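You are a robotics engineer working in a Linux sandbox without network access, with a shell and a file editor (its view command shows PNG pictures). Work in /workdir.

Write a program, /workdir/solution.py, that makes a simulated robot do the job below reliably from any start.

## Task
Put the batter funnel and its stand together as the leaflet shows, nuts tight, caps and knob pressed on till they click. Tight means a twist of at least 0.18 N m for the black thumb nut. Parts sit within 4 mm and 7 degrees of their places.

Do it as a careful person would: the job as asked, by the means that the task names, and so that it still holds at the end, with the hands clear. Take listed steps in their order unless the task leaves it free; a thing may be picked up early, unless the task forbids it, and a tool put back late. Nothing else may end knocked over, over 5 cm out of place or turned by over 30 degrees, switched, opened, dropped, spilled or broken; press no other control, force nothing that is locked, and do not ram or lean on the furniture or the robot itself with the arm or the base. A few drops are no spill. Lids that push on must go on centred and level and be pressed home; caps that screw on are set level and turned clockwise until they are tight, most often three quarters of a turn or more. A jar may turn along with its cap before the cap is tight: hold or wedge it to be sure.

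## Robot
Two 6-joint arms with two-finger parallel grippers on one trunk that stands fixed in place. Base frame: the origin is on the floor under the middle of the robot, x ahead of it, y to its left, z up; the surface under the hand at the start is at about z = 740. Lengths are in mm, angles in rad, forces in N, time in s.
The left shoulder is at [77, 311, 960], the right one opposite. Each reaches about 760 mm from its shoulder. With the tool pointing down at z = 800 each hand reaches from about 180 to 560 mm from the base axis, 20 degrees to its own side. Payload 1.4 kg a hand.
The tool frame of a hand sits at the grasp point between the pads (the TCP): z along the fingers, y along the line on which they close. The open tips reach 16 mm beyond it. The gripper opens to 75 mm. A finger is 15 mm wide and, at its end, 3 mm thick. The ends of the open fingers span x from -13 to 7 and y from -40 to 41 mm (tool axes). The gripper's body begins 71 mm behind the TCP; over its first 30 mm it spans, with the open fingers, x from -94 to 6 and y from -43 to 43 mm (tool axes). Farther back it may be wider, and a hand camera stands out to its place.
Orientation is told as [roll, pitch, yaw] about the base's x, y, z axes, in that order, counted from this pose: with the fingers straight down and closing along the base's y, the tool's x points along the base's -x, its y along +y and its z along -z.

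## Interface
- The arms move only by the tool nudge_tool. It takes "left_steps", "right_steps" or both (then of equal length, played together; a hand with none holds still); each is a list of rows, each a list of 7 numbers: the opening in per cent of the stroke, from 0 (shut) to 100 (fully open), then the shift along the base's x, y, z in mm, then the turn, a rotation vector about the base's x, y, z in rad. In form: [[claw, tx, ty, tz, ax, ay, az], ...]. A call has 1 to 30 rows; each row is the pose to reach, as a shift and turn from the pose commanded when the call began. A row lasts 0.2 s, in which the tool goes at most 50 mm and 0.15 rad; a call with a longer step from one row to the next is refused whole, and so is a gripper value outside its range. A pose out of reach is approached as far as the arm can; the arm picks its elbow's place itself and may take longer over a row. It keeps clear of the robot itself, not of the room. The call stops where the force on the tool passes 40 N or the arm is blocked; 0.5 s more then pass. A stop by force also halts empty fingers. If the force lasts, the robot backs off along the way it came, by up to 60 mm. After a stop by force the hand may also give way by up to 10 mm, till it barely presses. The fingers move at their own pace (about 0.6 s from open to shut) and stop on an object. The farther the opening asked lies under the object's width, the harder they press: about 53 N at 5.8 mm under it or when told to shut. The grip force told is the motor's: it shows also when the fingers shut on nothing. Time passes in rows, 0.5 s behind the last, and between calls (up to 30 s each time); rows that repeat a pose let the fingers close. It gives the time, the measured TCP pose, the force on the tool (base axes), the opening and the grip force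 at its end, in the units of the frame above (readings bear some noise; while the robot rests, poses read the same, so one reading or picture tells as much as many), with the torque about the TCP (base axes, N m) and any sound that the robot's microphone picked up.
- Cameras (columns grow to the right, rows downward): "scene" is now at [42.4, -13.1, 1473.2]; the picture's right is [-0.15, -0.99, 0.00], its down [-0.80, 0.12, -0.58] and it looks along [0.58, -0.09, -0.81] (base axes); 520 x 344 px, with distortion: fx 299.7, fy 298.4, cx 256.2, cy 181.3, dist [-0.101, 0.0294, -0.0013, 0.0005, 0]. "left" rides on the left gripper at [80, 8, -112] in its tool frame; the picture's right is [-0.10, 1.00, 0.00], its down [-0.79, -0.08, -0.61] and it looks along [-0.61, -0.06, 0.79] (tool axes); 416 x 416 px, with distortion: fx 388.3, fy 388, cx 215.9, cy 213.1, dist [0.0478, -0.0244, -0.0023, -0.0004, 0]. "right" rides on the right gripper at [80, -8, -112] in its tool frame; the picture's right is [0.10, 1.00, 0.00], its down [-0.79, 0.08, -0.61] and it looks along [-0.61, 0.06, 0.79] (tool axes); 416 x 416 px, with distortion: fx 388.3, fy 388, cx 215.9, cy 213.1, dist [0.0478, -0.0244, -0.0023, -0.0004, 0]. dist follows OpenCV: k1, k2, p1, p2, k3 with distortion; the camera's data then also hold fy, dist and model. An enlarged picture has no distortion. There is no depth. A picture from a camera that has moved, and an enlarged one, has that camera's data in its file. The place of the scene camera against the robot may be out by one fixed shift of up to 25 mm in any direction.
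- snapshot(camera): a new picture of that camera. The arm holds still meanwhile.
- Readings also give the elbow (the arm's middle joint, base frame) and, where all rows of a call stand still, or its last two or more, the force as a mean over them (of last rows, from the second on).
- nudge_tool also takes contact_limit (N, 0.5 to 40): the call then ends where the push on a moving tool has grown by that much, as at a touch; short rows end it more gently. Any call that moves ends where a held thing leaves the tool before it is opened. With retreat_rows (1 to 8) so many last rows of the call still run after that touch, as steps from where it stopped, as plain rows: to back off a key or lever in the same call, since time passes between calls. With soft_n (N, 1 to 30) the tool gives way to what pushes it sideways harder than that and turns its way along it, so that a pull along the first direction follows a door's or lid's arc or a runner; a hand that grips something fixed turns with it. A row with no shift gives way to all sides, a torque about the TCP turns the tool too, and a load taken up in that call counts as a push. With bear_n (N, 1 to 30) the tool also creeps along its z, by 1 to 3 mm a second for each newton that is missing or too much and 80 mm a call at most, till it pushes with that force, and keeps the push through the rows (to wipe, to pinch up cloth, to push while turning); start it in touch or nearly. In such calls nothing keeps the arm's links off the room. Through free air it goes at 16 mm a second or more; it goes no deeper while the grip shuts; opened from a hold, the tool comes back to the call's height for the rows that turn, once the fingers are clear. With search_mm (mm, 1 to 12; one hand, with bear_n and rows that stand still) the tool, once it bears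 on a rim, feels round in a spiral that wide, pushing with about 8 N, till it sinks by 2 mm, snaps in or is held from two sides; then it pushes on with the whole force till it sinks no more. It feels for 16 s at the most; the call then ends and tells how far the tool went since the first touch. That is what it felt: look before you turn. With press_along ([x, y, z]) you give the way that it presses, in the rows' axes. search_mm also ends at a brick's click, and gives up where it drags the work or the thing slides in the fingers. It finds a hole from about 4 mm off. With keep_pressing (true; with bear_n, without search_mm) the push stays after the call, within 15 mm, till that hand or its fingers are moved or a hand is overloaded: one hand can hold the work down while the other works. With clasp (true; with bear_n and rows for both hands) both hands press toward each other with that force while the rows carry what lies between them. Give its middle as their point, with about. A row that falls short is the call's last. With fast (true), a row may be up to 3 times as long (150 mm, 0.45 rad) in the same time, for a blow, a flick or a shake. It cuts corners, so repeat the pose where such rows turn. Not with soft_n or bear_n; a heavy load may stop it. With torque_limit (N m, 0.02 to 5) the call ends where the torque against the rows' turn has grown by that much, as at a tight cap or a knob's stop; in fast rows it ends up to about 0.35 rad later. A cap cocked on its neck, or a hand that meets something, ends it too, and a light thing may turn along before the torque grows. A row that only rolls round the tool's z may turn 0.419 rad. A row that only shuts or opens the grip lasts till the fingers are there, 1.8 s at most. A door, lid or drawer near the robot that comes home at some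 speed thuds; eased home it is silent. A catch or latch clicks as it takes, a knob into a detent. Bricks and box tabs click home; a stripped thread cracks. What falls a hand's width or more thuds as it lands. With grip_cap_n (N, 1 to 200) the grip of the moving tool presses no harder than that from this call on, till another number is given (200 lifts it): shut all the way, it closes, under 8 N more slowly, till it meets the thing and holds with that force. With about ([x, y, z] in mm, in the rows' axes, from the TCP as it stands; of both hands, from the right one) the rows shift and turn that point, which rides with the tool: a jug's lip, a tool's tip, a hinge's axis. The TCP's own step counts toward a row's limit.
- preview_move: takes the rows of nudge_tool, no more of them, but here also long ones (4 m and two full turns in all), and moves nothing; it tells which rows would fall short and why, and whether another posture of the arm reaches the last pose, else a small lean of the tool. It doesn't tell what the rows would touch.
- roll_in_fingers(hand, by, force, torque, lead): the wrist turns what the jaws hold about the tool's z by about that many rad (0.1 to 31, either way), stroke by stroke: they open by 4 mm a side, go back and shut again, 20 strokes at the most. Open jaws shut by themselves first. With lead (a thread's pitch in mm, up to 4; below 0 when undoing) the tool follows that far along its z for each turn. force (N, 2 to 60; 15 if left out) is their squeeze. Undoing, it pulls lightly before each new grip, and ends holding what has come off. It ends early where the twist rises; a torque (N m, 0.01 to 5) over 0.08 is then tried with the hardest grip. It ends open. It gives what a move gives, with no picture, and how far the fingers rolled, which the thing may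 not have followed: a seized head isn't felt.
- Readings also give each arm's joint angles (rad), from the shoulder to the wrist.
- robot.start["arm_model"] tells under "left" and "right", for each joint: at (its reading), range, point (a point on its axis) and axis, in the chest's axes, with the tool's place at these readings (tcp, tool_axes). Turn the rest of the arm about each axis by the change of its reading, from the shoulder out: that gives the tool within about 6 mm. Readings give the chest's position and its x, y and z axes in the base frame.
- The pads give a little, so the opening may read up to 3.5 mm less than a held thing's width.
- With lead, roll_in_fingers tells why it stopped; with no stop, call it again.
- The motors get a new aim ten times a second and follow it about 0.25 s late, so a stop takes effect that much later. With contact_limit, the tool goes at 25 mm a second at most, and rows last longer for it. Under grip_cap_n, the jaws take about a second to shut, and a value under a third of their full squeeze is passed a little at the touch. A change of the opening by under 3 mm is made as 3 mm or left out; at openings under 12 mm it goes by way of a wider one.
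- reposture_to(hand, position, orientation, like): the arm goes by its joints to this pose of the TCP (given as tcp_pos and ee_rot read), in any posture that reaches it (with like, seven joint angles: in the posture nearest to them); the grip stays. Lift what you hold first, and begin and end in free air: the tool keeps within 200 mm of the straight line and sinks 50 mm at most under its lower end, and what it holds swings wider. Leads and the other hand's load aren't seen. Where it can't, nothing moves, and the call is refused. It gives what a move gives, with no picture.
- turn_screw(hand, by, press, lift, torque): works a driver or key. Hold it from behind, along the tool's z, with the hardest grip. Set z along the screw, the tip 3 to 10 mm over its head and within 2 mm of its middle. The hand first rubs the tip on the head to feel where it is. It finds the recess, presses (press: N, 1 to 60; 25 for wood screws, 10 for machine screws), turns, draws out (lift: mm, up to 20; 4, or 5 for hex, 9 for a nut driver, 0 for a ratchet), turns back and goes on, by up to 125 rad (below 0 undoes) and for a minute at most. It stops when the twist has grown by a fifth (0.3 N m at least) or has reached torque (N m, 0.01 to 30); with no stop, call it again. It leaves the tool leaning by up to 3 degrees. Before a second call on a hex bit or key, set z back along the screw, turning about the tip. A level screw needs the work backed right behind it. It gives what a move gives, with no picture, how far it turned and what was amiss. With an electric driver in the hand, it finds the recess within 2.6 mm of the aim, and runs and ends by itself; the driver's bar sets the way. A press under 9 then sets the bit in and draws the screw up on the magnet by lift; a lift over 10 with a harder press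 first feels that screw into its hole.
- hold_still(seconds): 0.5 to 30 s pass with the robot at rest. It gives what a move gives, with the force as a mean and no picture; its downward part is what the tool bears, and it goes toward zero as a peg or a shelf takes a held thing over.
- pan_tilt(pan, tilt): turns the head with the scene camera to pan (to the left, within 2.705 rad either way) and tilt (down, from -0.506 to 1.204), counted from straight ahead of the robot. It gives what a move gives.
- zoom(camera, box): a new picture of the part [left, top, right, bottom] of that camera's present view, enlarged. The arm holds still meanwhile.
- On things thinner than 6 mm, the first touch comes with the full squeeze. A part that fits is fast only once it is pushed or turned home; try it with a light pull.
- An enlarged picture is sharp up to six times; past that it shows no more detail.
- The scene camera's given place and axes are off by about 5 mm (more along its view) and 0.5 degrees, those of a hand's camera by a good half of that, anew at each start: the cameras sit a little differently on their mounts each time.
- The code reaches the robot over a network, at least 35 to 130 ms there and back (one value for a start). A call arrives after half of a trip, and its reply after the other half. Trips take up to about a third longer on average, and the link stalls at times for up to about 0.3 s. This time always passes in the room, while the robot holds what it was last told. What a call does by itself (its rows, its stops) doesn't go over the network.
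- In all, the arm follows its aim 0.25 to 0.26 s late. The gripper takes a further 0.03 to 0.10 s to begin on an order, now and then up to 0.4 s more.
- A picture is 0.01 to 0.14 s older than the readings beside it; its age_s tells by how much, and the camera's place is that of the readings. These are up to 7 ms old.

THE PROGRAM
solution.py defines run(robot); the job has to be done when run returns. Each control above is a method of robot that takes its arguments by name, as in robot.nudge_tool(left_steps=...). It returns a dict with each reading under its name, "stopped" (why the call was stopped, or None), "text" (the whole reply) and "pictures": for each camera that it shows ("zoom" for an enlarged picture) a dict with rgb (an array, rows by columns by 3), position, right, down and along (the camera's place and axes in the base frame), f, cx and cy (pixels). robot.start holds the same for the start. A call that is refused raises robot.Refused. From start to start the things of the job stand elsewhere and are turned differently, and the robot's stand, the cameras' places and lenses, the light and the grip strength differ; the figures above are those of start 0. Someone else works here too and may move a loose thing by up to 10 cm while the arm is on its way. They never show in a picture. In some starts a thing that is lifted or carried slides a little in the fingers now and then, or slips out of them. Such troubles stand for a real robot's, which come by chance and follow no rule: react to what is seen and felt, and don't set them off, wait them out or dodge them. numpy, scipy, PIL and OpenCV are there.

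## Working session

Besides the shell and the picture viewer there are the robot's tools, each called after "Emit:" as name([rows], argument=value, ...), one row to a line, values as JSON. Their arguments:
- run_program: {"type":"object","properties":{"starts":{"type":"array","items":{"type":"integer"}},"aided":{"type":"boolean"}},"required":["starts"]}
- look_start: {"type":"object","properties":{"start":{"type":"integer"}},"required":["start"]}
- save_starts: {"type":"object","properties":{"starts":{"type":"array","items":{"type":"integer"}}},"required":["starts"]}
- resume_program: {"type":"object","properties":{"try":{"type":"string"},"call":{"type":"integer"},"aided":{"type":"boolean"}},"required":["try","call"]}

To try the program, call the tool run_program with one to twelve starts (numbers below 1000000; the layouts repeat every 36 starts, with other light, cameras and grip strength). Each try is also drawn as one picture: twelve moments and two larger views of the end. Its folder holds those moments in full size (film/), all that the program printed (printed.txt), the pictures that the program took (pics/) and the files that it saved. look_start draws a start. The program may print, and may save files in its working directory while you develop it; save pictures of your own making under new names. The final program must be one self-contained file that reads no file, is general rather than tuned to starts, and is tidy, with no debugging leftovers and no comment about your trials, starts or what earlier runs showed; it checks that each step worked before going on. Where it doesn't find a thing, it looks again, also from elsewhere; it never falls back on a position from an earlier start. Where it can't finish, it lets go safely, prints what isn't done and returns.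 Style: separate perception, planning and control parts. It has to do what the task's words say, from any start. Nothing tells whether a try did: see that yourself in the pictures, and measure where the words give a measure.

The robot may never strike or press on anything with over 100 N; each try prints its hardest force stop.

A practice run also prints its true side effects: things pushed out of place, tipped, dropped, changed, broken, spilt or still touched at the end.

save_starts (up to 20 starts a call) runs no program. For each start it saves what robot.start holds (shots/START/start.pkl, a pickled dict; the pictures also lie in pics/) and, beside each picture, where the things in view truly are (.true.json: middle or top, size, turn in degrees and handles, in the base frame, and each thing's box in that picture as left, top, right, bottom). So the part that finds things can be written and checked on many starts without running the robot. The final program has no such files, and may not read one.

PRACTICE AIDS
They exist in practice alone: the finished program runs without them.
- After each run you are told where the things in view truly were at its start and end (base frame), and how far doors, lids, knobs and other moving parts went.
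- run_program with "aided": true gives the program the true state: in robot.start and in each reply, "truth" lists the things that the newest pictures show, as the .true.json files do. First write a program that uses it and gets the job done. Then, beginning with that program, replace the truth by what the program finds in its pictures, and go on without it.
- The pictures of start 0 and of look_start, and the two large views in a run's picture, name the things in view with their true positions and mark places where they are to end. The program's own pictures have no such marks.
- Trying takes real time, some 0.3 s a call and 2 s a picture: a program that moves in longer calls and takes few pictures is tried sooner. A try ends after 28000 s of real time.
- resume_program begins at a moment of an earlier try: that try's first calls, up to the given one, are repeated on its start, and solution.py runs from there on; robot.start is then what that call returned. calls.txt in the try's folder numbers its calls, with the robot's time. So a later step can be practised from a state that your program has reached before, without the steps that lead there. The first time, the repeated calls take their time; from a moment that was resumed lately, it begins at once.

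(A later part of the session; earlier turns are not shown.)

```bash
cd /workdir && cat src/f_finding.py
```

```text
# ======================================================================================
# Perception: finding things by their colour and outline
# ======================================================================================

FIXED = np.zeros((6, 6))
COLOURS = ("steel", "red", "yellow", "blue", "black", "coiled")
SEARCHED = (400.0, 640.0)
LEANS = (0.35, 0.7, 1.1, 1.95, 2.35, 2.75)


def chroma(rgb):
    """Each pixel's logarithmic red and blue against its green."""
    logs = np.log(np.asarray(rgb, np.float32) + 6)
    return logs[..., [0, 2]] - logs[..., 1:2]


def colour_cast(rgb):
    """The chroma of grey in a wide view, most of which is the grey room."""
    tints = chroma(cv2.blur(np.asarray(rgb), (5, 5))).reshape(-1, 2)
    cast = np.zeros(2)
    for within in (0.3, 0.15, 0.1):
        cast = np.median(tints[np.abs(tints - cast).max(1) <= max(within, np.abs(tints - cast).max(1).min())], axis=0)
    return cast


def ripple(picture, scale):
    """The contrast of patches of stripes as fine as a spring's coils."""
    grey = np.log(cv2.GaussianBlur(picture.rgb.astype(np.float32).mean(2), (0, 0), max(0.25 * scale, 0.5)) + 6)
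    small, large = (cv2.getStructuringElement(cv2.MORPH_ELLIPSE, (int(mm * scale) | 1,) * 2) for mm in (3.6, 6))
    contrast = cv2.morphologyEx(grey, cv2.MORPH_CLOSE, small) - cv2.morphologyEx(grey, cv2.MORPH_OPEN, small)
    return cv2.morphologyEx(cv2.GaussianBlur(contrast, (0, 0), 0.7 * scale), cv2.MORPH_OPEN, large)


def colour_map(picture, cast, colour):
    """How much each pixel looks like a part of this colour, from -1 to 1."""
    if colour == "coiled":
        contrast = ripple(picture, picture.scale_at(picture.on_level(picture.size / 2, BOARD_Z)[0]))
        return np.clip((contrast - np.median(contrast) - 0.12) / 0.08, -1, 1)
    rgb = cv2.GaussianBlur(picture.rgb, (0, 0), 0.8)
    red, blue = np.moveaxis(chroma(rgb) - cast, -1, 0)
    shade = np.log(rgb.max(2) + 6.0)
    shade = np.percentile(shade, 80) - shade
    likeness = {"red": (red - 0.48) / 0.15,
                "blue": (blue - red - 0.45) / 0.2,
                "yellow": (-blue - 0.78) / 0.15,
                "brass": (-blue - 0.52) / 0.15,
                "black": np.minimum((shade - 0.5 + 1.5 * np.minimum(blue + 0.1, 0)) / 0.2, (0.35 - np.maximum(red, blue)) / 0.1),
                "steel": (0.25 - np.hypot(red, blue)) / 0.1}[colour]
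    return np.clip(likeness, -1, 1).astype(np.float32)


def find_board(picture):
    """The pose of the board's middle that best explains the wood colour in a picture, or None."""
    cell = 5.0
    x, y = np.meshgrid(np.arange(50, 950, cell), np.arange(-900, 900, cell), indexing="ij")
    u = picture.project(np.stack([x, y, np.full_like(x, BOARD_Z)], -1)).astype(np.float32)
    tint = chroma(cv2.GaussianBlur(picture.rgb, (0, 0), 1.0)) @ np.float32([1, -1])
    wood = cv2.remap(np.float32(tint - np.median(tint) > 0.35), u, None, cv2.INTER_LINEAR)
    cells = np.stack(np.meshgrid(np.arange(-260, 261, cell), np.arange(-500, 501, cell), indexing="ij"), -1)
    best = (0.45, None)
    for yaw in np.radians(np.arange(-12, 13, 2)):
        local = cells @ turning(EZ, yaw)[:2, :2]
        plate = (local > PLATE.low[:2]).all(-1) & (local < PLATE.high[:2]).all(-1)
        template = np.float32((np.abs(local) < BOARD_HALF).all(-1) & ~plate)
        _, score, _, (column, row) = cv2.minMaxLoc(cv2.matchTemplate(wood, template, cv2.TM_CCOEFF_NORMED))
        if score > best[0]:
            best = (score, pose(turning(EZ, yaw), [x[row, column] + 260, y[row, column] + 500, 0]))
    return best[1]


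def peaks(values, apart, least):
    """The highest local peaks of a map, as (value, [row, column])."""
    at = np.argwhere((values == cv2.dilate(values, np.ones((int(apart) | 1,) * 2))) & (values > least))
    return sorted(zip(values[tuple(at.T)], at), key=lambda peak: -peak[0])[:8]


def values_at(maps, layer, u):
    where = np.rint(u).astype(int)
    return maps[layer, np.clip(where[..., 1], 0, maps.shape[1] - 1), np.clip(where[..., 0], 0, maps.shape[2] - 1)]


def depths(body, eye, ends):
    back = inverse(body.T)
    return body.shape.meets(apply(back, eye), apply(back, ends))


def misfit(errors):
    return np.log1p((errors * errors).sum(-1) / 150)


class Canvas:
    """A coarse cut-out of a picture round a point, against which drawings of a part are checked."""

    LIGHTS = unit([(0, 0, 1), (1, 0, 0.8), (-1, 0, 0.8), (0, 1, 0.8), (0, -1, 0.8)])

    def __init__(self, scene, picture, cast, kind, point, radius):
        scale = picture.scale_at(point)
        step = max(min(kind.size / 50, 1.6) * scale, 1.0)
        steps = np.arange(-radius * scale, radius * scale, step)
        self.u = picture.project(point) + np.stack(np.meshgrid(steps, steps), -1).reshape(-1, 2)
        self.side, self.grain, self.part_size = len(steps), step / scale, kind.size
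        layers = np.dstack([picture.tones, colour_map(picture, cast, kind.colour), colour_map(picture, cast, "brass")])
        layers = cv2.GaussianBlur(layers, (0, 0), 0.5 * step)[tuple(np.clip(np.rint(self.u), 0, picture.size - 1).astype(int).T[::-1])]
        self.colour, self.brass = layers[:, 3], layers[:, 4]
        self.tones = 25 * layers[:, [3, 3, 3]] if kind.colour == "coiled" else layers[:, :3]
        self.eye = picture.T[:3, 3]
        self.ends = self.eye + 2000 * picture.rays(self.u)
        floors = np.array([depths(body, self.eye, self.ends) for body in (scene.table, scene.board, scene.plate)])
        self.depth = np.minimum(floors.min(0), 1)
        self.X = self.eye + self.depth[:, None] * (self.ends - self.eye)
        free = (self.depth < 1) & (self.u > 0).all(1) & (self.u < picture.size - 1).all(1)
        free[free] = unhidden(self.X[free], self.eye, scene.coverings())
        self.free = self.blurred(free, 1.2 / self.grain)[:, 0] > 0.95
        faces = 2 * floors.argmin(0) + (np.abs(self.X[:, 2:] - [TABLE_Z, BOARD_Z, PLATE_Z]).min(1) < 1)
        self.backdrop = np.zeros_like(self.tones)
        for face in np.unique(faces):
            shown = (faces == face) & self.free & (self.colour < 0)
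            self.backdrop[faces == face] = np.median(self.tones[shown if shown.any() else faces == face], axis=0)

    def blurred(self, layers, sigma=0.8):
        return cv2.GaussianBlur(np.float32(layers).reshape(self.side, self.side, -1), (0, 0), sigma).reshape(len(layers), -1)

    def compare(self, kind, T):
        """Draw the part, lit and coloured as suits the picture best.

        Returns how much misfit that removes (for each square mm), and how well the part's colours lie inside
        its silhouette and not outside (from -1 to 1).
        """
        shape, back = kind.shape, inverse(T)
        depth = depths(Solid(shape, at=T), self.eye, self.ends)
        shown = depth < self.depth
        X = apply(back, self.eye + depth[shown, None] * (self.ends[shown] - self.eye))
        normals, insert = shape.normals(X), np.hypot(X[:, :1], X[:, 1:2]) < kind.insert
        lit = np.stack([np.ones(len(X))] + [np.sqrt(np.maximum(normals @ way, 0)) * ~shape.blocks(X + 0.3 * normals, X + 300 * way)
                                            for way in self.LIGHTS @ T[:3, :3]], 1)
        layers = np.zeros((len(shown), 9))
        layers[shown, :8] = np.c_[lit * ~insert, lit[:, :2] * insert]
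        near = ~shown & (np.linalg.norm(self.X - apply(T, shape.middle), axis=1) < kind.size / 2 + 15)
        layers[near, 8] = np.exp(-np.maximum(shape.distance(apply(back, self.X[near])), 0) / 3)
        layers = self.blurred(layers)
        used = self.free & (layers[:, [0, 6, 8]].sum(1) > 0.03)
        A, wanted = layers[used], (self.tones - self.blurred(self.backdrop * ~shown[:, None]))[used]
        before = after = misfit((self.tones - self.blurred(self.backdrop))[used])
        weights = np.ones(len(A))
        for _ in range(3):
            B = A.T * weights
            after = misfit(wanted - A @ np.linalg.solve(B @ A + 0.05 * np.eye(9), B @ wanted))
            weights = np.exp(-after)
        self.last = (layers, used, A @ np.linalg.solve(B @ A + 0.05 * np.eye(9), B @ wanted), shown)  #DEV
        cover = self.blurred(np.isfinite(depth), 2.5 / self.grain)[:, 0]
        inside, beside = self.free & shown & (cover > 0.55), self.free & (cover > 0.02) & (cover < 0.15)
        suits = np.where(layers[:, 6] > 0.5, self.brass, self.colour)[inside].sum() / (inside.sum() + 30)
        return (before - after).sum() * self.grain ** 2, (suits - self.colour[beside].sum() / (beside.sum() + 30)) / 2


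@dataclass
class Guess:
    """A pose that a part may have, how far off it may be, and how likely it is beforehand (over 1: seen there before).

    Once rated, it has a fitted pose and a merit against other guesses, and is sure or not.
    """

    T: np.ndarray
    shift: tuple
    turn: tuple
    odds: float = 1.0
    fitted: np.ndarray = None
    merit: float = 0.0
    sure: bool = False
    search: object = None

    def adopt(self):
        """If the guess is sure, and there is room and a part left for it, believe that the part lies so."""
        search = self.search
        part = self.sure and (search.part if search.part.state == "missing" else search.scene.missing(search.kind))
        if part and search.scene.has_room(part, self.T):
            part.state = "loose" if search.fit(self, part).accept(0.35) else "missing"
        return bool(part) and part.state == "loose"


class Search:
    """A picture in which a part is looked for. What known things cover says nothing for or against it."""

    def __init__(self, scene, eye, picture, part):
        self.scene, self.picture, self.part, self.kind = scene, picture, part, part.kind
        self.eye = picture.T[:3, 3]
        grid = np.stack(np.meshgrid(*[np.arange(1.5, n, 4) for n in picture.size]), -1)
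        X = picture.on_level(grid.reshape(-1, 2), BOARD_Z)
        free = (picture.depth(X) > 0) & (X[:, 0] > TABLE_EDGE) & (np.abs(X[:, :2]) < SEARCHED).all(1)
        free[free] = unhidden(X[free], self.eye, scene.coverings())
        free = cv2.erode(np.float32(free).reshape(grid.shape[:2]), np.ones((3, 3)))
        self.free = cv2.resize(free, None, fx=4, fy=4)[:picture.size[1], :picture.size[0]]
        self.colours = colour_map(picture, eye.cast, self.kind.colour) * self.free

    def patches(self):
        """Points, each with its weight, where the picture shows a patch of the part's colour and size."""
        picture, kind = self.picture, self.kind
        evidence, least = np.maximum(self.colours, 0), 0.05 if kind.large else 0.15
        sigma = min(kind.size / 3.5 * picture.scale_at(picture.on_level(picture.size / 2, BOARD_Z)[0]), 70)
        height = max(kind.half_height(turning(EY, rest.tilt)) for rest in kind.rests)
        return [(weight, picture.on_level(at[::-1], BOARD_Z + height)[0])
                for weight, at in peaks(cv2.GaussianBlur(evidence, (0, 0), sigma), 2 * sigma, least)]

    def unexplained_edges(self, shrink, scale):
        """The picture's edge maps without the edges of known things."""
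        picture, clear = self.picture, self.free.copy()
        for body in (self.scene.table, self.scene.board, self.scene.plate):
            for u in picture.project(apply(body.T, visible_edges(picture, body, [], 4)[:, :3])):
                cv2.circle(clear, np.int32(u), int(4 * scale), 0, -1)
        maps = picture.edge_maps(shrink)
        return (maps - maps.mean(0)) * cv2.resize(clear, maps.shape[:0:-1], interpolation=cv2.INTER_AREA)

    def outlines(self, rest):
        """Points, each with its weight, where the picture shows edges like those of the part in this rest."""
        picture, kind = self.picture, self.kind
        middle = picture.on_level(picture.size / 2, BOARD_Z + kind.half_height(turning(EY, rest.tilt)))[0]
        scale = picture.scale_at(middle)
        shrink = int(np.clip(2 ** np.round(np.log2(2.5 * scale)), 1, 8))
        steps = np.arange(-170, 171, 4.0)
        shifts = np.stack(np.meshgrid(steps, steps, [0.0]), -1).reshape(-1, 1, 3)
        maps, worth = np.pad(self.unexplained_edges(shrink, scale), ((0, 0), (1, 1), (1, 1))), np.zeros(len(shifts))
        for R in kind.orientations(rest.tilt, 0.16, spins=[0.0]):
            T = kind.centred(R, middle)
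            rows = visible_edges(picture, Solid(kind.shape, at=T), [], kind.size * scale / 12)
            if len(rows) >= 12:
                u, ways = picture.project(apply(T, rows[:, :3]) + shifts), directions(edge_geometry(picture, T, rows)[1])
                edges = values_at(maps, ways, (u + 0.5) / shrink + 0.5)
                worth = np.maximum(worth, np.average(edges, 1, np.bincount(ways)[ways] ** -0.5))
        worth *= middle[0] + shifts[:, 0, 0] > TABLE_EDGE
        found = peaks(np.float32(worth).reshape(len(steps), -1), 20, 0.06)
        return [(weight, middle + [*steps[at[::-1]], 0]) for weight, at in found]

    def on_sight_line(self, point, z):
        return self.eye + (point - self.eye) * (z - self.eye[2]) / (point[2] - self.eye[2])

    def outline(self, T):
        """The edge samples of the part in a pose: their pixels and normals, and which of them bound its silhouette."""
        picture, shape = self.picture, self.kind.shape
        spacing = max(self.kind.size * picture.scale_at(apply(T, shape.middle)) / 25, 3)
        rows = visible_edges(picture, Solid(shape, at=T), [], spacing)
        u, normals, _ = edge_geometry(picture, T, rows)
        eye, beside = apply(inverse(T), self.eye), rows[:, :3] + 1.5 * rows[:, 6:9]
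        return u, normals, (rows[:, 9] > 0) & ~shape.blocks(2 * beside - eye, eye)

    def slide(self, R, point, reach):
        """The best match of the part's edges, with these axes, near a point's sight line: its worth and middle."""
        point = self.on_sight_line(point, self.scene.floor_at(point) + self.kind.half_height(R))
        (u, normals, bounds), scale = self.outline(self.kind.centred(R, point)), self.picture.scale_at(point)
        if bounds.sum() < 12:
            return -np.inf, point
        shrink = int(np.clip(2 ** np.round(np.log2(scale * np.clip(self.kind.size / 25, 0.9, 3.5))), 1, 8))
        steps = np.arange(-int(reach * scale / shrink), int(reach * scale / shrink) + 1) * shrink
        shifts = np.stack(np.meshgrid(steps, steps), -1).reshape(-1, 1, 2)
        edges = values_at(self.picture.edge_maps(shrink), directions(normals), (u + shifts + 0.5) / shrink - 0.5)
        inside, outside = (values_at(self.colours[None], 0, (u + side * (1.3 * scale + 1) * normals)[bounds] + shifts)
                           for side in (-1, 1))
        worth = edges.mean(1) + 0.2 * (inside - outside).mean(1) * (self.kind.colour != "steel")
        best = worth.argmax()
        return worth[best], self.picture.on_level(self.picture.project(point) + shifts[best, 0], point[2])[0]

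    def level_guesses(self, R, point):
        kind, guesses = self.kind, []
        for floor in (PLATE_Z, BOARD_Z, TABLE_Z):
            middle = self.on_sight_line(point, floor + kind.half_height(R))
            if floor in self.scene.floor_at(middle + 2.5 * np.array([EX, -EX, EY, -EY])):
                askew = kind.large and kind.half_height(R) < 60
                doubts = ((5, 5, 4), (0.05, 0.05, 0.08)) if askew else ((2.5, 2.5, 0.6), (0.015, 0.015, 0.2))
                guesses.append(Guess(kind.centred(R, middle), *doubts, 1.0 if R[2, 2] > 0.9 else 0.96))
        return guesses

    def leaning_guesses(self, R, point):
        """The pose with these axes that has one side on a step and the other on the floor below, if there is one."""
        skin = (self.kind.shape.skin - self.kind.shape.middle) @ R.T
        middles = np.array([self.on_sight_line(point, z + self.kind.half_height(R)) for z in (TABLE_Z, BOARD_Z)])
        floors = self.scene.floor_at(middles[:, None] + skin)
        gaps = np.where(floors > floors.min(1, keepdims=True), middles[:, None, 2] + skin[:, 2] - floors, np.inf).min(1)
        fits = (np.abs(gaps) < 4.5) & (floors.min(1) == (TABLE_Z, BOARD_Z))
        return [Guess(self.kind.centred(R, middle), (1.5, 1.5, 1.5), (0.14, 0.14, 0.2), 0.93) for middle in middles[fits]]

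    def guesses(self, point, reach):
        """The likeliest poses of a part that shows near this point."""
        kind, step = self.kind, np.clip(16 / self.kind.size, 0.1, 0.4)
        around = point + (kind.size / 2 + 18) * np.array([EX, -EX, EY, -EY])
        families = [([rest.tilt], self.level_guesses, 8 if kind.turns else 3) for rest in kind.rests]
        if not kind.large and np.ptp(self.scene.floor_at(around)) > 0:
            families.append((LEANS, self.leaning_guesses, 4))
        guesses = []
        for tilts, settle, count in families:
            slid = [(*self.slide(R, point, reach), R) for tilt in tilts for R in kind.orientations(tilt, step)]
            slid = sorted((s for s in slid if s[0] > 0.1), key=lambda s: -s[0])
            taken = []
            for _, middle, R in slid[:30]:
                if len(taken) < count and all(self.differ(R, other) for other in taken) and settle(R, middle):
                    taken.append(R)
                    guesses += settle(R, middle)
        return guesses

    def differ(self, A, B):
        return ((A @ self.kind.symmetries[:, :3, :3]) * B).sum((1, 2)).max() < 1 + 2 * np.cos(0.28)

    def fit(self, guess, part):
        part.lay(guess.T, guess.shift, guess.turn)
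        return match(self.picture, [part], self.scene.blockers())

    def weakest_side(self, T):
        """The share of edges found on that side of the part's silhouette where it is least."""
        u, normals, bounds = self.outline(T)
        hits = edge_hits(*self.picture.nearest_edges(u, normals, 2.5), self.picture.scale_at(T[:3, 3]))
        angles = np.arange(8) * np.pi / 4
        sides = (normals @ [np.cos(angles), np.sin(angles)] > 0.7).T & bounds & (values_at(self.free[None], 0, u) > 0)
        return min((hits[side].mean() for side in sides if side.sum() >= 3), default=1.0)

    def share_in_view(self, T, fit):
        shape, eye = self.kind.shape, apply(inverse(T), self.eye)
        rows = shape.edges(eye, 2.0)
        return fit.length / (2.0 * (~shape.blocks(rows[:, :3] + 0.25 * rows[:, 6:9], eye)).sum())

    def crisp_length(self, T):
        """How much more of the part's edges in a pose shows crisply than dimly (mm)."""
        picture, scale = self.picture, self.picture.scale_at(T[:3, 3])
        rows = visible_edges(picture, Solid(self.kind.shape, at=T), self.scene.blockers(), 4)
        steps = picture.steps_across(*edge_geometry(picture, T, rows)[:2], 0.6 * scale) if len(rows) else np.zeros(0)
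        return (steps / (steps + 15) - 0.4).sum() * 4 / scale

    def rate(self, guess, canvas):
        """Fit the part's edges from a guess on, and tell how well that explains the picture.

        Bare steel mirrors its surroundings, so only its edges count. From close by, a part's finer edges count too.
        """
        fit, belief, picture, kind = self.fit(guess, self.part), self.part.belief, self.picture, self.kind
        saved = belief.save()
        belief.restore(saved, fit.change)
        T = picture.T @ inverse(picture.camera.T) @ self.part.T
        belief.restore(saved)
        self.part.state, guess.search, seen_before = "missing", self, guess.odds > 1
        if fit.length < min(1.2 * kind.size, 50 if seen_before else np.inf) or not self.scene.has_room(self.part, T):
            return guess
        guess.fitted = T
        if kind.colour == "steel":
            guess.merit = fit.score * guess.odds
            guess.sure = fit.score > 0.45 if seen_before else self.share_in_view(T, fit) > 0.55 and (
                fit.score > 0.75 or fit.score > 0.55 and self.weakest_side(T) > 0.25)
            guess.notes = (fit.score, self.weakest_side(T), self.share_in_view(T, fit))  #DEV
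            return guess
        gain, colour = canvas.compare(kind, T)
        if picture.camera is self.scene.rig.head:
            guess.merit = gain * guess.odds * (1 + 0.2 * fit.score) * (1 + 0.3 * colour)
        else:
            edges = 2 * self.crisp_length(T) / canvas.part_size + 4 * fit.score
            guess.merit = gain + canvas.part_size ** 2 * (edges + 4 * colour + 7 * (guess.odds - 1))
        plain = colour > 0.45 and (kind.large or colour + 0.15 * gain / kind.size ** 2 > 0.8)
        guess.sure = fit.score > 0.4 and plain or seen_before and fit.score + colour > 1.1
        guess.notes = (fit.score, colour, gain / kind.size ** 2)  #DEV
        return guess
```

```bash
cd /workdir && cat src/b_shapes.py
```

```text
# ======================================================================================
# Models of the parts, their surroundings and the hand
# ======================================================================================

TABLE_Z, BOARD_Z, PLATE_Z = 740.0, 752.0, 766.0
TABLE_EDGE, BOARD_HALF = -212.0, np.array([160.0, 430.0])
SOCKETS = [(76 * np.cos(a), 76 * np.sin(a)) for a in np.radians([0, 135, -135])]
STUDS = [(0.0, 76.0), (0.0, -76.0)]
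PEGS = [(-98.0, 24.0), (-98.0, -24.0)]
LEG_HOLDERS = [(125.0, 269.0), (125.0, 327.0), (125.0, 385.0)]
ROD_HOLDER, FUNNEL_HOLDER, RING_REST = (115.0, -155.0), (70.0, -310.0), (-30.0, 310.0)
SHOULDER, RING_THICKNESS, STUD_TOP, EAR_Z, EAR_THICKNESS, BRIDGE_TOP, COLLAR_TOP = 136.0, 6.6, 47.0, 106.0, 2.3, 26.0, 98.0


def tube(inner, outer, z0, z1):
    return [(inner, z0), (outer, z0), (outer, z1), (inner, z1), (inner, z0)]


def bend(r, z, radius, start, end, count=5):
    """Points of a profile on an arc about (r, z), between two angles in degrees."""
    return [(r + radius * np.cos(a), z + radius * np.sin(a)) for a in np.radians(np.linspace(start, end, count))]


def dome(radius, height, fillet):
    return bend(radius - fillet, height - fillet, fillet, 0, 90) + [(0, height)]


def lathed(profile):
    return Shape([(0, 0, profile)])


def nozzle(tip, bore):
    return lathed([(bore, 1.2), (bore + 1.2, 0), (11, 0), (11, 10.5), (tip, 22.5), (bore, 22.5), (bore, 1.2)])


PLATE = Shape([(x, y, [(11.5, 0), (11.5, 24), (7.75, 24), (6.25, 22.5), (6.25, 0)]) for x, y in SOCKETS]
              + [(x, y, [(0, 0), (2.55, 0), (2.55, 13), (1.5, 15), (0, 15)]) for x, y in PEGS]
              + [(0, 0, [(31.5, 0), (31.5, 4.2), (28.6, 4.2), (28.6, 0)])],
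              [prism(rounded_box(-119.6, 94.7, -94.6, 94.6, 21.6), -10.4, 0)])
SOCKETS_AND_PEGS = Shape(PLATE.lathes[:5])
LEG = lathed([(0, 0), (5, 0), (6, 1), (6, SHOULDER), (3.5, SHOULDER), (3.5, 148.9), (2, 152), (0, 152)])
CUP = lathed([(0, 0), *bend(24.3, 3, 3, -90, 0), (27.3, 21.7), (24.9, 21.7), *bend(22.9, 4.4, 2, 0, -90), (0, 2.4)])
NARROW_NOZZLE, WIDE_NOZZLE = nozzle(5.5, 2.9), nozzle(6.0, 3.3)
CAP = lathed([(0, 11), (3.6, 11), (3.6, 0.8), (4.4, 0), (8.9, 0)] + dome(8.9, 13.7, 3.6))
KNOB = lathed([(0, 12), (3.6, 12), (3.6, 1.3), (4.9, 0), (12, 0), (13, 1)] + dome(13, 22, 4))
NUT = lathed([(3.2, 1), (4.2, 0), (7.3, 0), (7.3, 4.8), (12.7, 4.8), (12.7, 12.9), (11.6, 14), (7.55, 14), (7.5, 13.95),
              (3.2, 13.95), (3.2, 1)])
SPRING = lathed(tube(5.5, 6.9, 0, 26))
ROD = lathed([(0, 0), (5.2, 0), (5.2, 25.4), (10.65, 30.8), (3.5, 36.8), (3.5, 94), (8, 94), (8, COLLAR_TOP),
              (3.5, COLLAR_TOP), (3.5, 155.8), (1.8, 161), (0, 161)])
RING = Shape([(0, 0, [(58.3, 0), (70.1, 0), (70.1, 6.25), (60.4, 6.25), (58.3, 4.3), (58.3, 0)])]
             + [(x, y, tube(4.0, 11.4, 0, RING_THICKNESS)) for x, y in SOCKETS]
             + [(x, y, [(0, 0), (11.4, 0), (11.4, RING_THICKNESS), (2.85, RING_THICKNESS), (2.85, STUD_TOP - 1.5),
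                        (2, STUD_TOP), (0, STUD_TOP)]) for x, y in STUDS])
BEAD = bend(55, 125, 0.95, -50, 230, 9)
FUNNEL = Shape([(0, 0, [(5.7, 0), (6.9, 0), (6.9, 24.5), (55, 88), (55, 123.5), *BEAD, (54.5, 123.5), (54.5, 88.3),
                        (5.7, 25), (5.7, 0)])]
               + [(x, y, tube(3.7, 10, EAR_Z, EAR_Z + EAR_THICKNESS)) for x, y in STUDS],
               [box(-7.5, 7.5, side * 54.7, side * 69.5, EAR_Z + 0.1, EAR_Z + EAR_THICKNESS + 0.1) for side in (1, -1)])
BRIDGE = Shape([(x, y, [(3.3, 20), (3.3, 0), (7.6, 0), (7.6, 20)]) for x, y in STUDS]
               + [(x, y, [(3.6, 25), (3.6, 26.05), (0, 26.05)]) for x, y in [(0, 0), *STUDS]],
               [prism(rounded_box(-13, 13, -88.3, 88.3, 11), 19.2, BRIDGE_TOP)])

BOARD = Shape(hulls=[prism(rounded_box(-160, 160, -430, 430, 12), TABLE_Z, BOARD_Z)])
HOLDERS = Shape([(x, y, tube(7.1, 13.9, BOARD_Z, BOARD_Z + 21.5)) for x, y in LEG_HOLDERS]
                + [(*ROD_HOLDER, tube(6, 13, BOARD_Z, BOARD_Z + 19.6)),
                   (*FUNNEL_HOLDER, tube(8.9, 24, BOARD_Z, BOARD_Z + 22.7))],
                [box(RING_REST[0] + x - 3.8, RING_REST[0] + x + 3.8, RING_REST[1] - 74, RING_REST[1] + 74,
                     BOARD_Z, BOARD_Z + 10) for x in (-38, 33.5)])
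TABLE = Shape(hulls=[box(TABLE_EDGE, 500, -720, 720, TABLE_Z - 40, TABLE_Z)])
TOWEL = Shape(hulls=[box(25, 340, 490, 690, TABLE_Z, TABLE_Z + 50)])
LEAFLET = Shape(hulls=[box(200, 400, -260, 300, TABLE_Z, TABLE_Z + 1) + box(280, 400, -260, 300, 1060, 1061)])
LOW_CLUTTER, TALL_CLUTTER = (Shape(hulls=[box(TABLE_EDGE, 500, -720, 720, TABLE_Z - 40, BOARD_Z + height)]) for height in (22, 125))
PLATFORM = Shape(hulls=[box(-200, 168, -428, 428, 796, 864)])

# A finger as (z, x of its slanted front edge, thickness); its back edge is straight.
FINGER_SECTIONS = np.array([(16, -5, 3), (-18, -33.5, 8.5), (-37, -52, 17), (-47, -71, 21),
                            (-55, -94, 25), (-72, -94, 25)], float)
FINGER_BACK = 7.0
PAD = np.array([1.0, 0.0, 9.0])
FULL_OPENING = 75.0
OPEN_FINGERTIPS = Shape(hulls=[[(x, side * (FULL_OPENING / 2 + y), z)
                                for z, xs, ys in ((16, (-5.4, 6.5), (0.2, 3.0)), (-18, (-33.5, 7.5), (0.95, 8.5)))
                                for x in xs for y in ys] for side in (1, -1)])


LIMBS = [lathed([(0, -30), (50, -30), (50, 110), (80, 150), (80, 335), (0, 335)]),
         lathed([(0, -30), (58, -30), (58, 290), (0, 290)]), lathed([(0, -45), (60, -45), (95, 30), (95, 100), (0, 100)])]


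@lru_cache(None)
def hand_shape(opening):
    """The hand as it hides things from the cameras."""
    slices = [[(x, side * (opening / 2 + y), z) for z, front, thickness in sections
               for x in (front - 0.5, FINGER_BACK + 0.5) for y in (0.2, thickness + 0.5)]
              for side in (1, -1) for sections in (FINGER_SECTIONS[:2], FINGER_SECTIONS[1:])]
    return Shape([(-44, 0, [(0, -200), (31, -200), (31, -92), (0, -92)])], slices + [box(-94, 9, -43, 43, -92, -63)])


@lru_cache(None)
def hand_balls(opening):
    """Balls (x, y, z, radius) that cover the hand. Away from the fingertips they are wider, for safety."""
    balls = []
    for z in (14.5, 10, 4, -3, -11, -20, -31, -44, -60):
        front, thickness = (np.interp(-z, -FINGER_SECTIONS[:, 0], FINGER_SECTIONS[:, k]) for k in (1, 2))
        r = thickness / 2
        for x in np.linspace(front + r, FINGER_BACK - r, int((FINGER_BACK - front) / (2 * r + 3)) + 2):
            balls += [(x, side * (opening / 2 + r), z, r + max(0.0, -0.06 * z)) for side in (1, -1)]
    balls += [(x, y, -81, 17) for x in np.linspace(-83, -4, 5) for y in np.linspace(-33, 33, 4)]
    balls += [(-44, 0, z, 38) for z in (-110, -140, -172)] + [(-80, 0, -102, 24)]
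    balls += [(x, 0, -122, 12) for x in (0, 18, 36, 54)]
    return np.array(balls + [(86, 0, -119, 26)], float)


@dataclass(eq=False)
class Rest:
    """A way to lie on a level floor: the tilt from upright and, if a part may be set down so, how far off that."""

    tilt: float
    leeway: float = 0.0


@dataclass(eq=False)
class Kind:
    """A kind of part. A hold is a point between the pads, the fingers' heading there and the width they meet.

    The shape looks the same after each of so many turns about its axis (0: any). Homes are its holders on the board,
    and insert is the radius of a core of another colour.
    """

    name: str
    shape: Shape
    colour: str
    holds: list
    rests: list
    turns: int = 0
    flips: bool = False
    squeeze: float = 30.0
    homes: tuple = ()
    insert: float = 0.0

    @property
    def width(self):
        return self.holds[0][2]

    @property
    def size(self):
        return (self.shape.high - self.shape.low).max()

    @property
    def large(self):
        return self.size > 80

    @cached_property
    def symmetries(self):
        count = self.turns or 24
        spins = pose(turning(EZ, np.arange(count) * 2 * np.pi / count))
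        flip = pose(turning(EX, np.pi), self.shape.high[2] * EZ)
        return np.concatenate([spins, spins @ flip]) if self.flips else spins

    def aligned(self, T, like):
        """Of the poses that look the same as T, the one whose axes lie nearest to those of another pose."""
        options = T @ self.symmetries
        T = options[(options[:, :3, :3] * like[:3, :3]).sum((1, 2)).argmax()]
        return T if self.turns else pose(swing(like[:3, 2], T[:3, 2]) @ like[:3, :3], T[:3, 3])

    def orientations(self, tilt, step, spins=(-0.6, 0.0, 0.6)):
        """The axes of the poses with this tilt, about a step apart, and rolled by the spins where that shows."""
        level = abs(np.sin(tilt)) < 0.01
        if level and not self.turns:
            return turning(EY, [tilt])
        whole = 2 * np.pi / (self.turns if level else 1 + self.flips)
        headings = turning(EZ, np.linspace(0, whole, int(whole / step) + 1, endpoint=False))
        rolled = turning(EZ, [0.0] if level or not self.turns else spins)
        return (headings[:, None] @ turning(EY, tilt) @ rolled).reshape(-1, 3, 3)

    def centred(self, R, middle):
        return pose(R, middle - R @ self.shape.middle)

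    def half_height(self, R):
        return -((self.shape.skin - self.shape.middle) @ R[2]).min()


def across(width, *heights):
    return [((0, 0, z), 0.0, width) for z in heights]


def along_wall(radius, z, width, degrees):
    return [((radius * np.cos(a), radius * np.sin(a), z), a + side * np.pi / 2, width)
            for a in np.radians(degrees) for side in (1, -1)]


LYING, UPSIDE_DOWN = np.pi / 2, np.pi
NOZZLE_RESTS = [Rest(0, 0.55), Rest(LYING), Rest(1.97, 0.2), Rest(UPSIDE_DOWN)]
CAP_RESTS = [Rest(0, 0.5), Rest(LYING, 0.37), Rest(UPSIDE_DOWN)]
RING_HOLDS = along_wall(64, 3.5, 12, [side * a for side in (1, -1) for a in (25, 45, 65, 112, 160)] + [180])
KINDS = {kind.name: kind for kind in [
    Kind("wide nozzle", WIDE_NOZZLE, "yellow", across(22, 4, 8), NOZZLE_RESTS),
    Kind("narrow nozzle", NARROW_NOZZLE, "blue", across(22, 4, 8), NOZZLE_RESTS),
    Kind("drip cup", CUP, "red", across(55, 15), [Rest(0, 0.55), Rest(LYING, 0.2), Rest(UPSIDE_DOWN)], squeeze=15.0),
    Kind("leg", LEG, "steel", across(12, 115, 90), [Rest(LYING, 0.02)], homes=[(*xy, BOARD_Z) for xy in LEG_HOLDERS]),
    Kind("carrier ring", RING, "red", RING_HOLDS, [Rest(0, 0.02)], turns=1, squeeze=50.0, homes=[(*RING_REST, BOARD_Z + 10)]),
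    Kind("cap", CAP, "black", across(18, 4, 8), CAP_RESTS, squeeze=50.0),
    Kind("funnel", FUNNEL, "steel", along_wall(54.7, 120, 3, range(-60, 61, 15)), [Rest(1.08, 0.02)], turns=2,
         squeeze=50.0, homes=[(*FUNNEL_HOLDER, BOARD_Z)]),
    Kind("valve rod", ROD, "steel", across(7, 147), [Rest(LYING, 0.02)], homes=[(*ROD_HOLDER, BOARD_Z)]),
    Kind("spring", SPRING, "coiled", across(13.8, 17), [Rest(0, 0.2), Rest(LYING, 0.4)], flips=True, squeeze=15.0),
    Kind("bridge", BRIDGE, "black", [((0, y, 22), np.pi / 2, 26) for y in (-45, -22, 0, 22)], [Rest(0, 0.02)],
         turns=2, squeeze=50.0),
    Kind("thumb nut", NUT, "black", across(25, 8, 11), [Rest(0, 0.37), Rest(LYING, 0.2), Rest(UPSIDE_DOWN)], squeeze=50.0,
         insert=7.5),
    Kind("knob", KNOB, "red", across(26, 7, 14), CAP_RESTS, squeeze=50.0),
]}


@dataclass(eq=False)
class Place:
    """Where a part belongs, in the frame of what carries it.

    The part first engages at the height entry above its place, with its point tip; clear is the height at which it
    can be brought in from the side, and stop the one at which it comes to rest before it is pressed or screwed home.
    The guides are the places of other parts that it has to meet. Sway is its play (shift, turn) once it is fitted.
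    """

    name: str
    kind: str
    carrier: str
    at: tuple
    entry: float
    finish: str = "rest"
    clear: float = 0.0
    tip: tuple = (0.0, 0.0, 0.0)
    guides: tuple = ()
    lever: float = 12.0
    pitch: float = 0.45
    stop: float = 0.0
    sway: tuple = (0.2, 0.004)

    def __post_init__(self):
        self.clear = max(self.clear, self.entry + 14)


LEGS = ("far leg", "left leg", "right leg")
BRIDGE_Z = RING_THICKNESS + EAR_THICKNESS
PLACES = [
    Place("wide nozzle", "wide nozzle", "plate", (*PEGS[1], 0), 15),
    Place("narrow nozzle", "narrow nozzle", "plate", (*PEGS[0], 0), 15),
    Place("drip cup", "drip cup", "plate", (0, 0, 0), 4.2, clear=32, lever=25),
    *[Place(name, "leg", "plate", (x, y, 0), 24, lever=30, pitch=0.6, sway=(0.1, 0.012))
      for name, (x, y) in zip(LEGS, SOCKETS)],
    Place("carrier ring", "carrier ring", "plate", (0, 0, SHOULDER), 16, guides=LEGS, lever=70,
          sway=((1.8, 1.8, 0.3), (0.004, 0.004, 0.025))),
    *[Place("cap on the " + name, "cap", "carrier ring", (x, y, RING_THICKNESS), 16 - RING_THICKNESS, "click",
            pitch=0.3, stop=2) for name, (x, y) in zip(LEGS, SOCKETS)],
    Place("funnel", "funnel", "carrier ring", (0, 0, RING_THICKNESS - EAR_Z), STUD_TOP - RING_THICKNESS, clear=125,
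          tip=(0, 0, EAR_Z), lever=70),
    Place("valve rod", "valve rod", "funnel", (0, 0, 2), 24, clear=140, lever=30, pitch=0.6, sway=(0.3, 0.012)),
    Place("spring", "spring", "valve rod", (0, 0, COLLAR_TOP), 161 - COLLAR_TOP, pitch=0.7),
    Place("bridge", "bridge", "carrier ring", (0, 0, BRIDGE_Z), STUD_TOP - BRIDGE_Z, guides=("valve rod", "funnel"),
          lever=70),
    *[Place(side + " thumb nut", "thumb nut", "carrier ring", (x, y, BRIDGE_Z + BRIDGE_TOP),
            STUD_TOP - BRIDGE_Z - BRIDGE_TOP, "screw", guides=("bridge",), stop=6)
      for side, (x, y) in zip(("left", "right"), STUDS)],
    Place("knob", "knob", "valve rod", (0, 0, 149.4), 11.6, "click", guides=("bridge",), stop=2),
]
```

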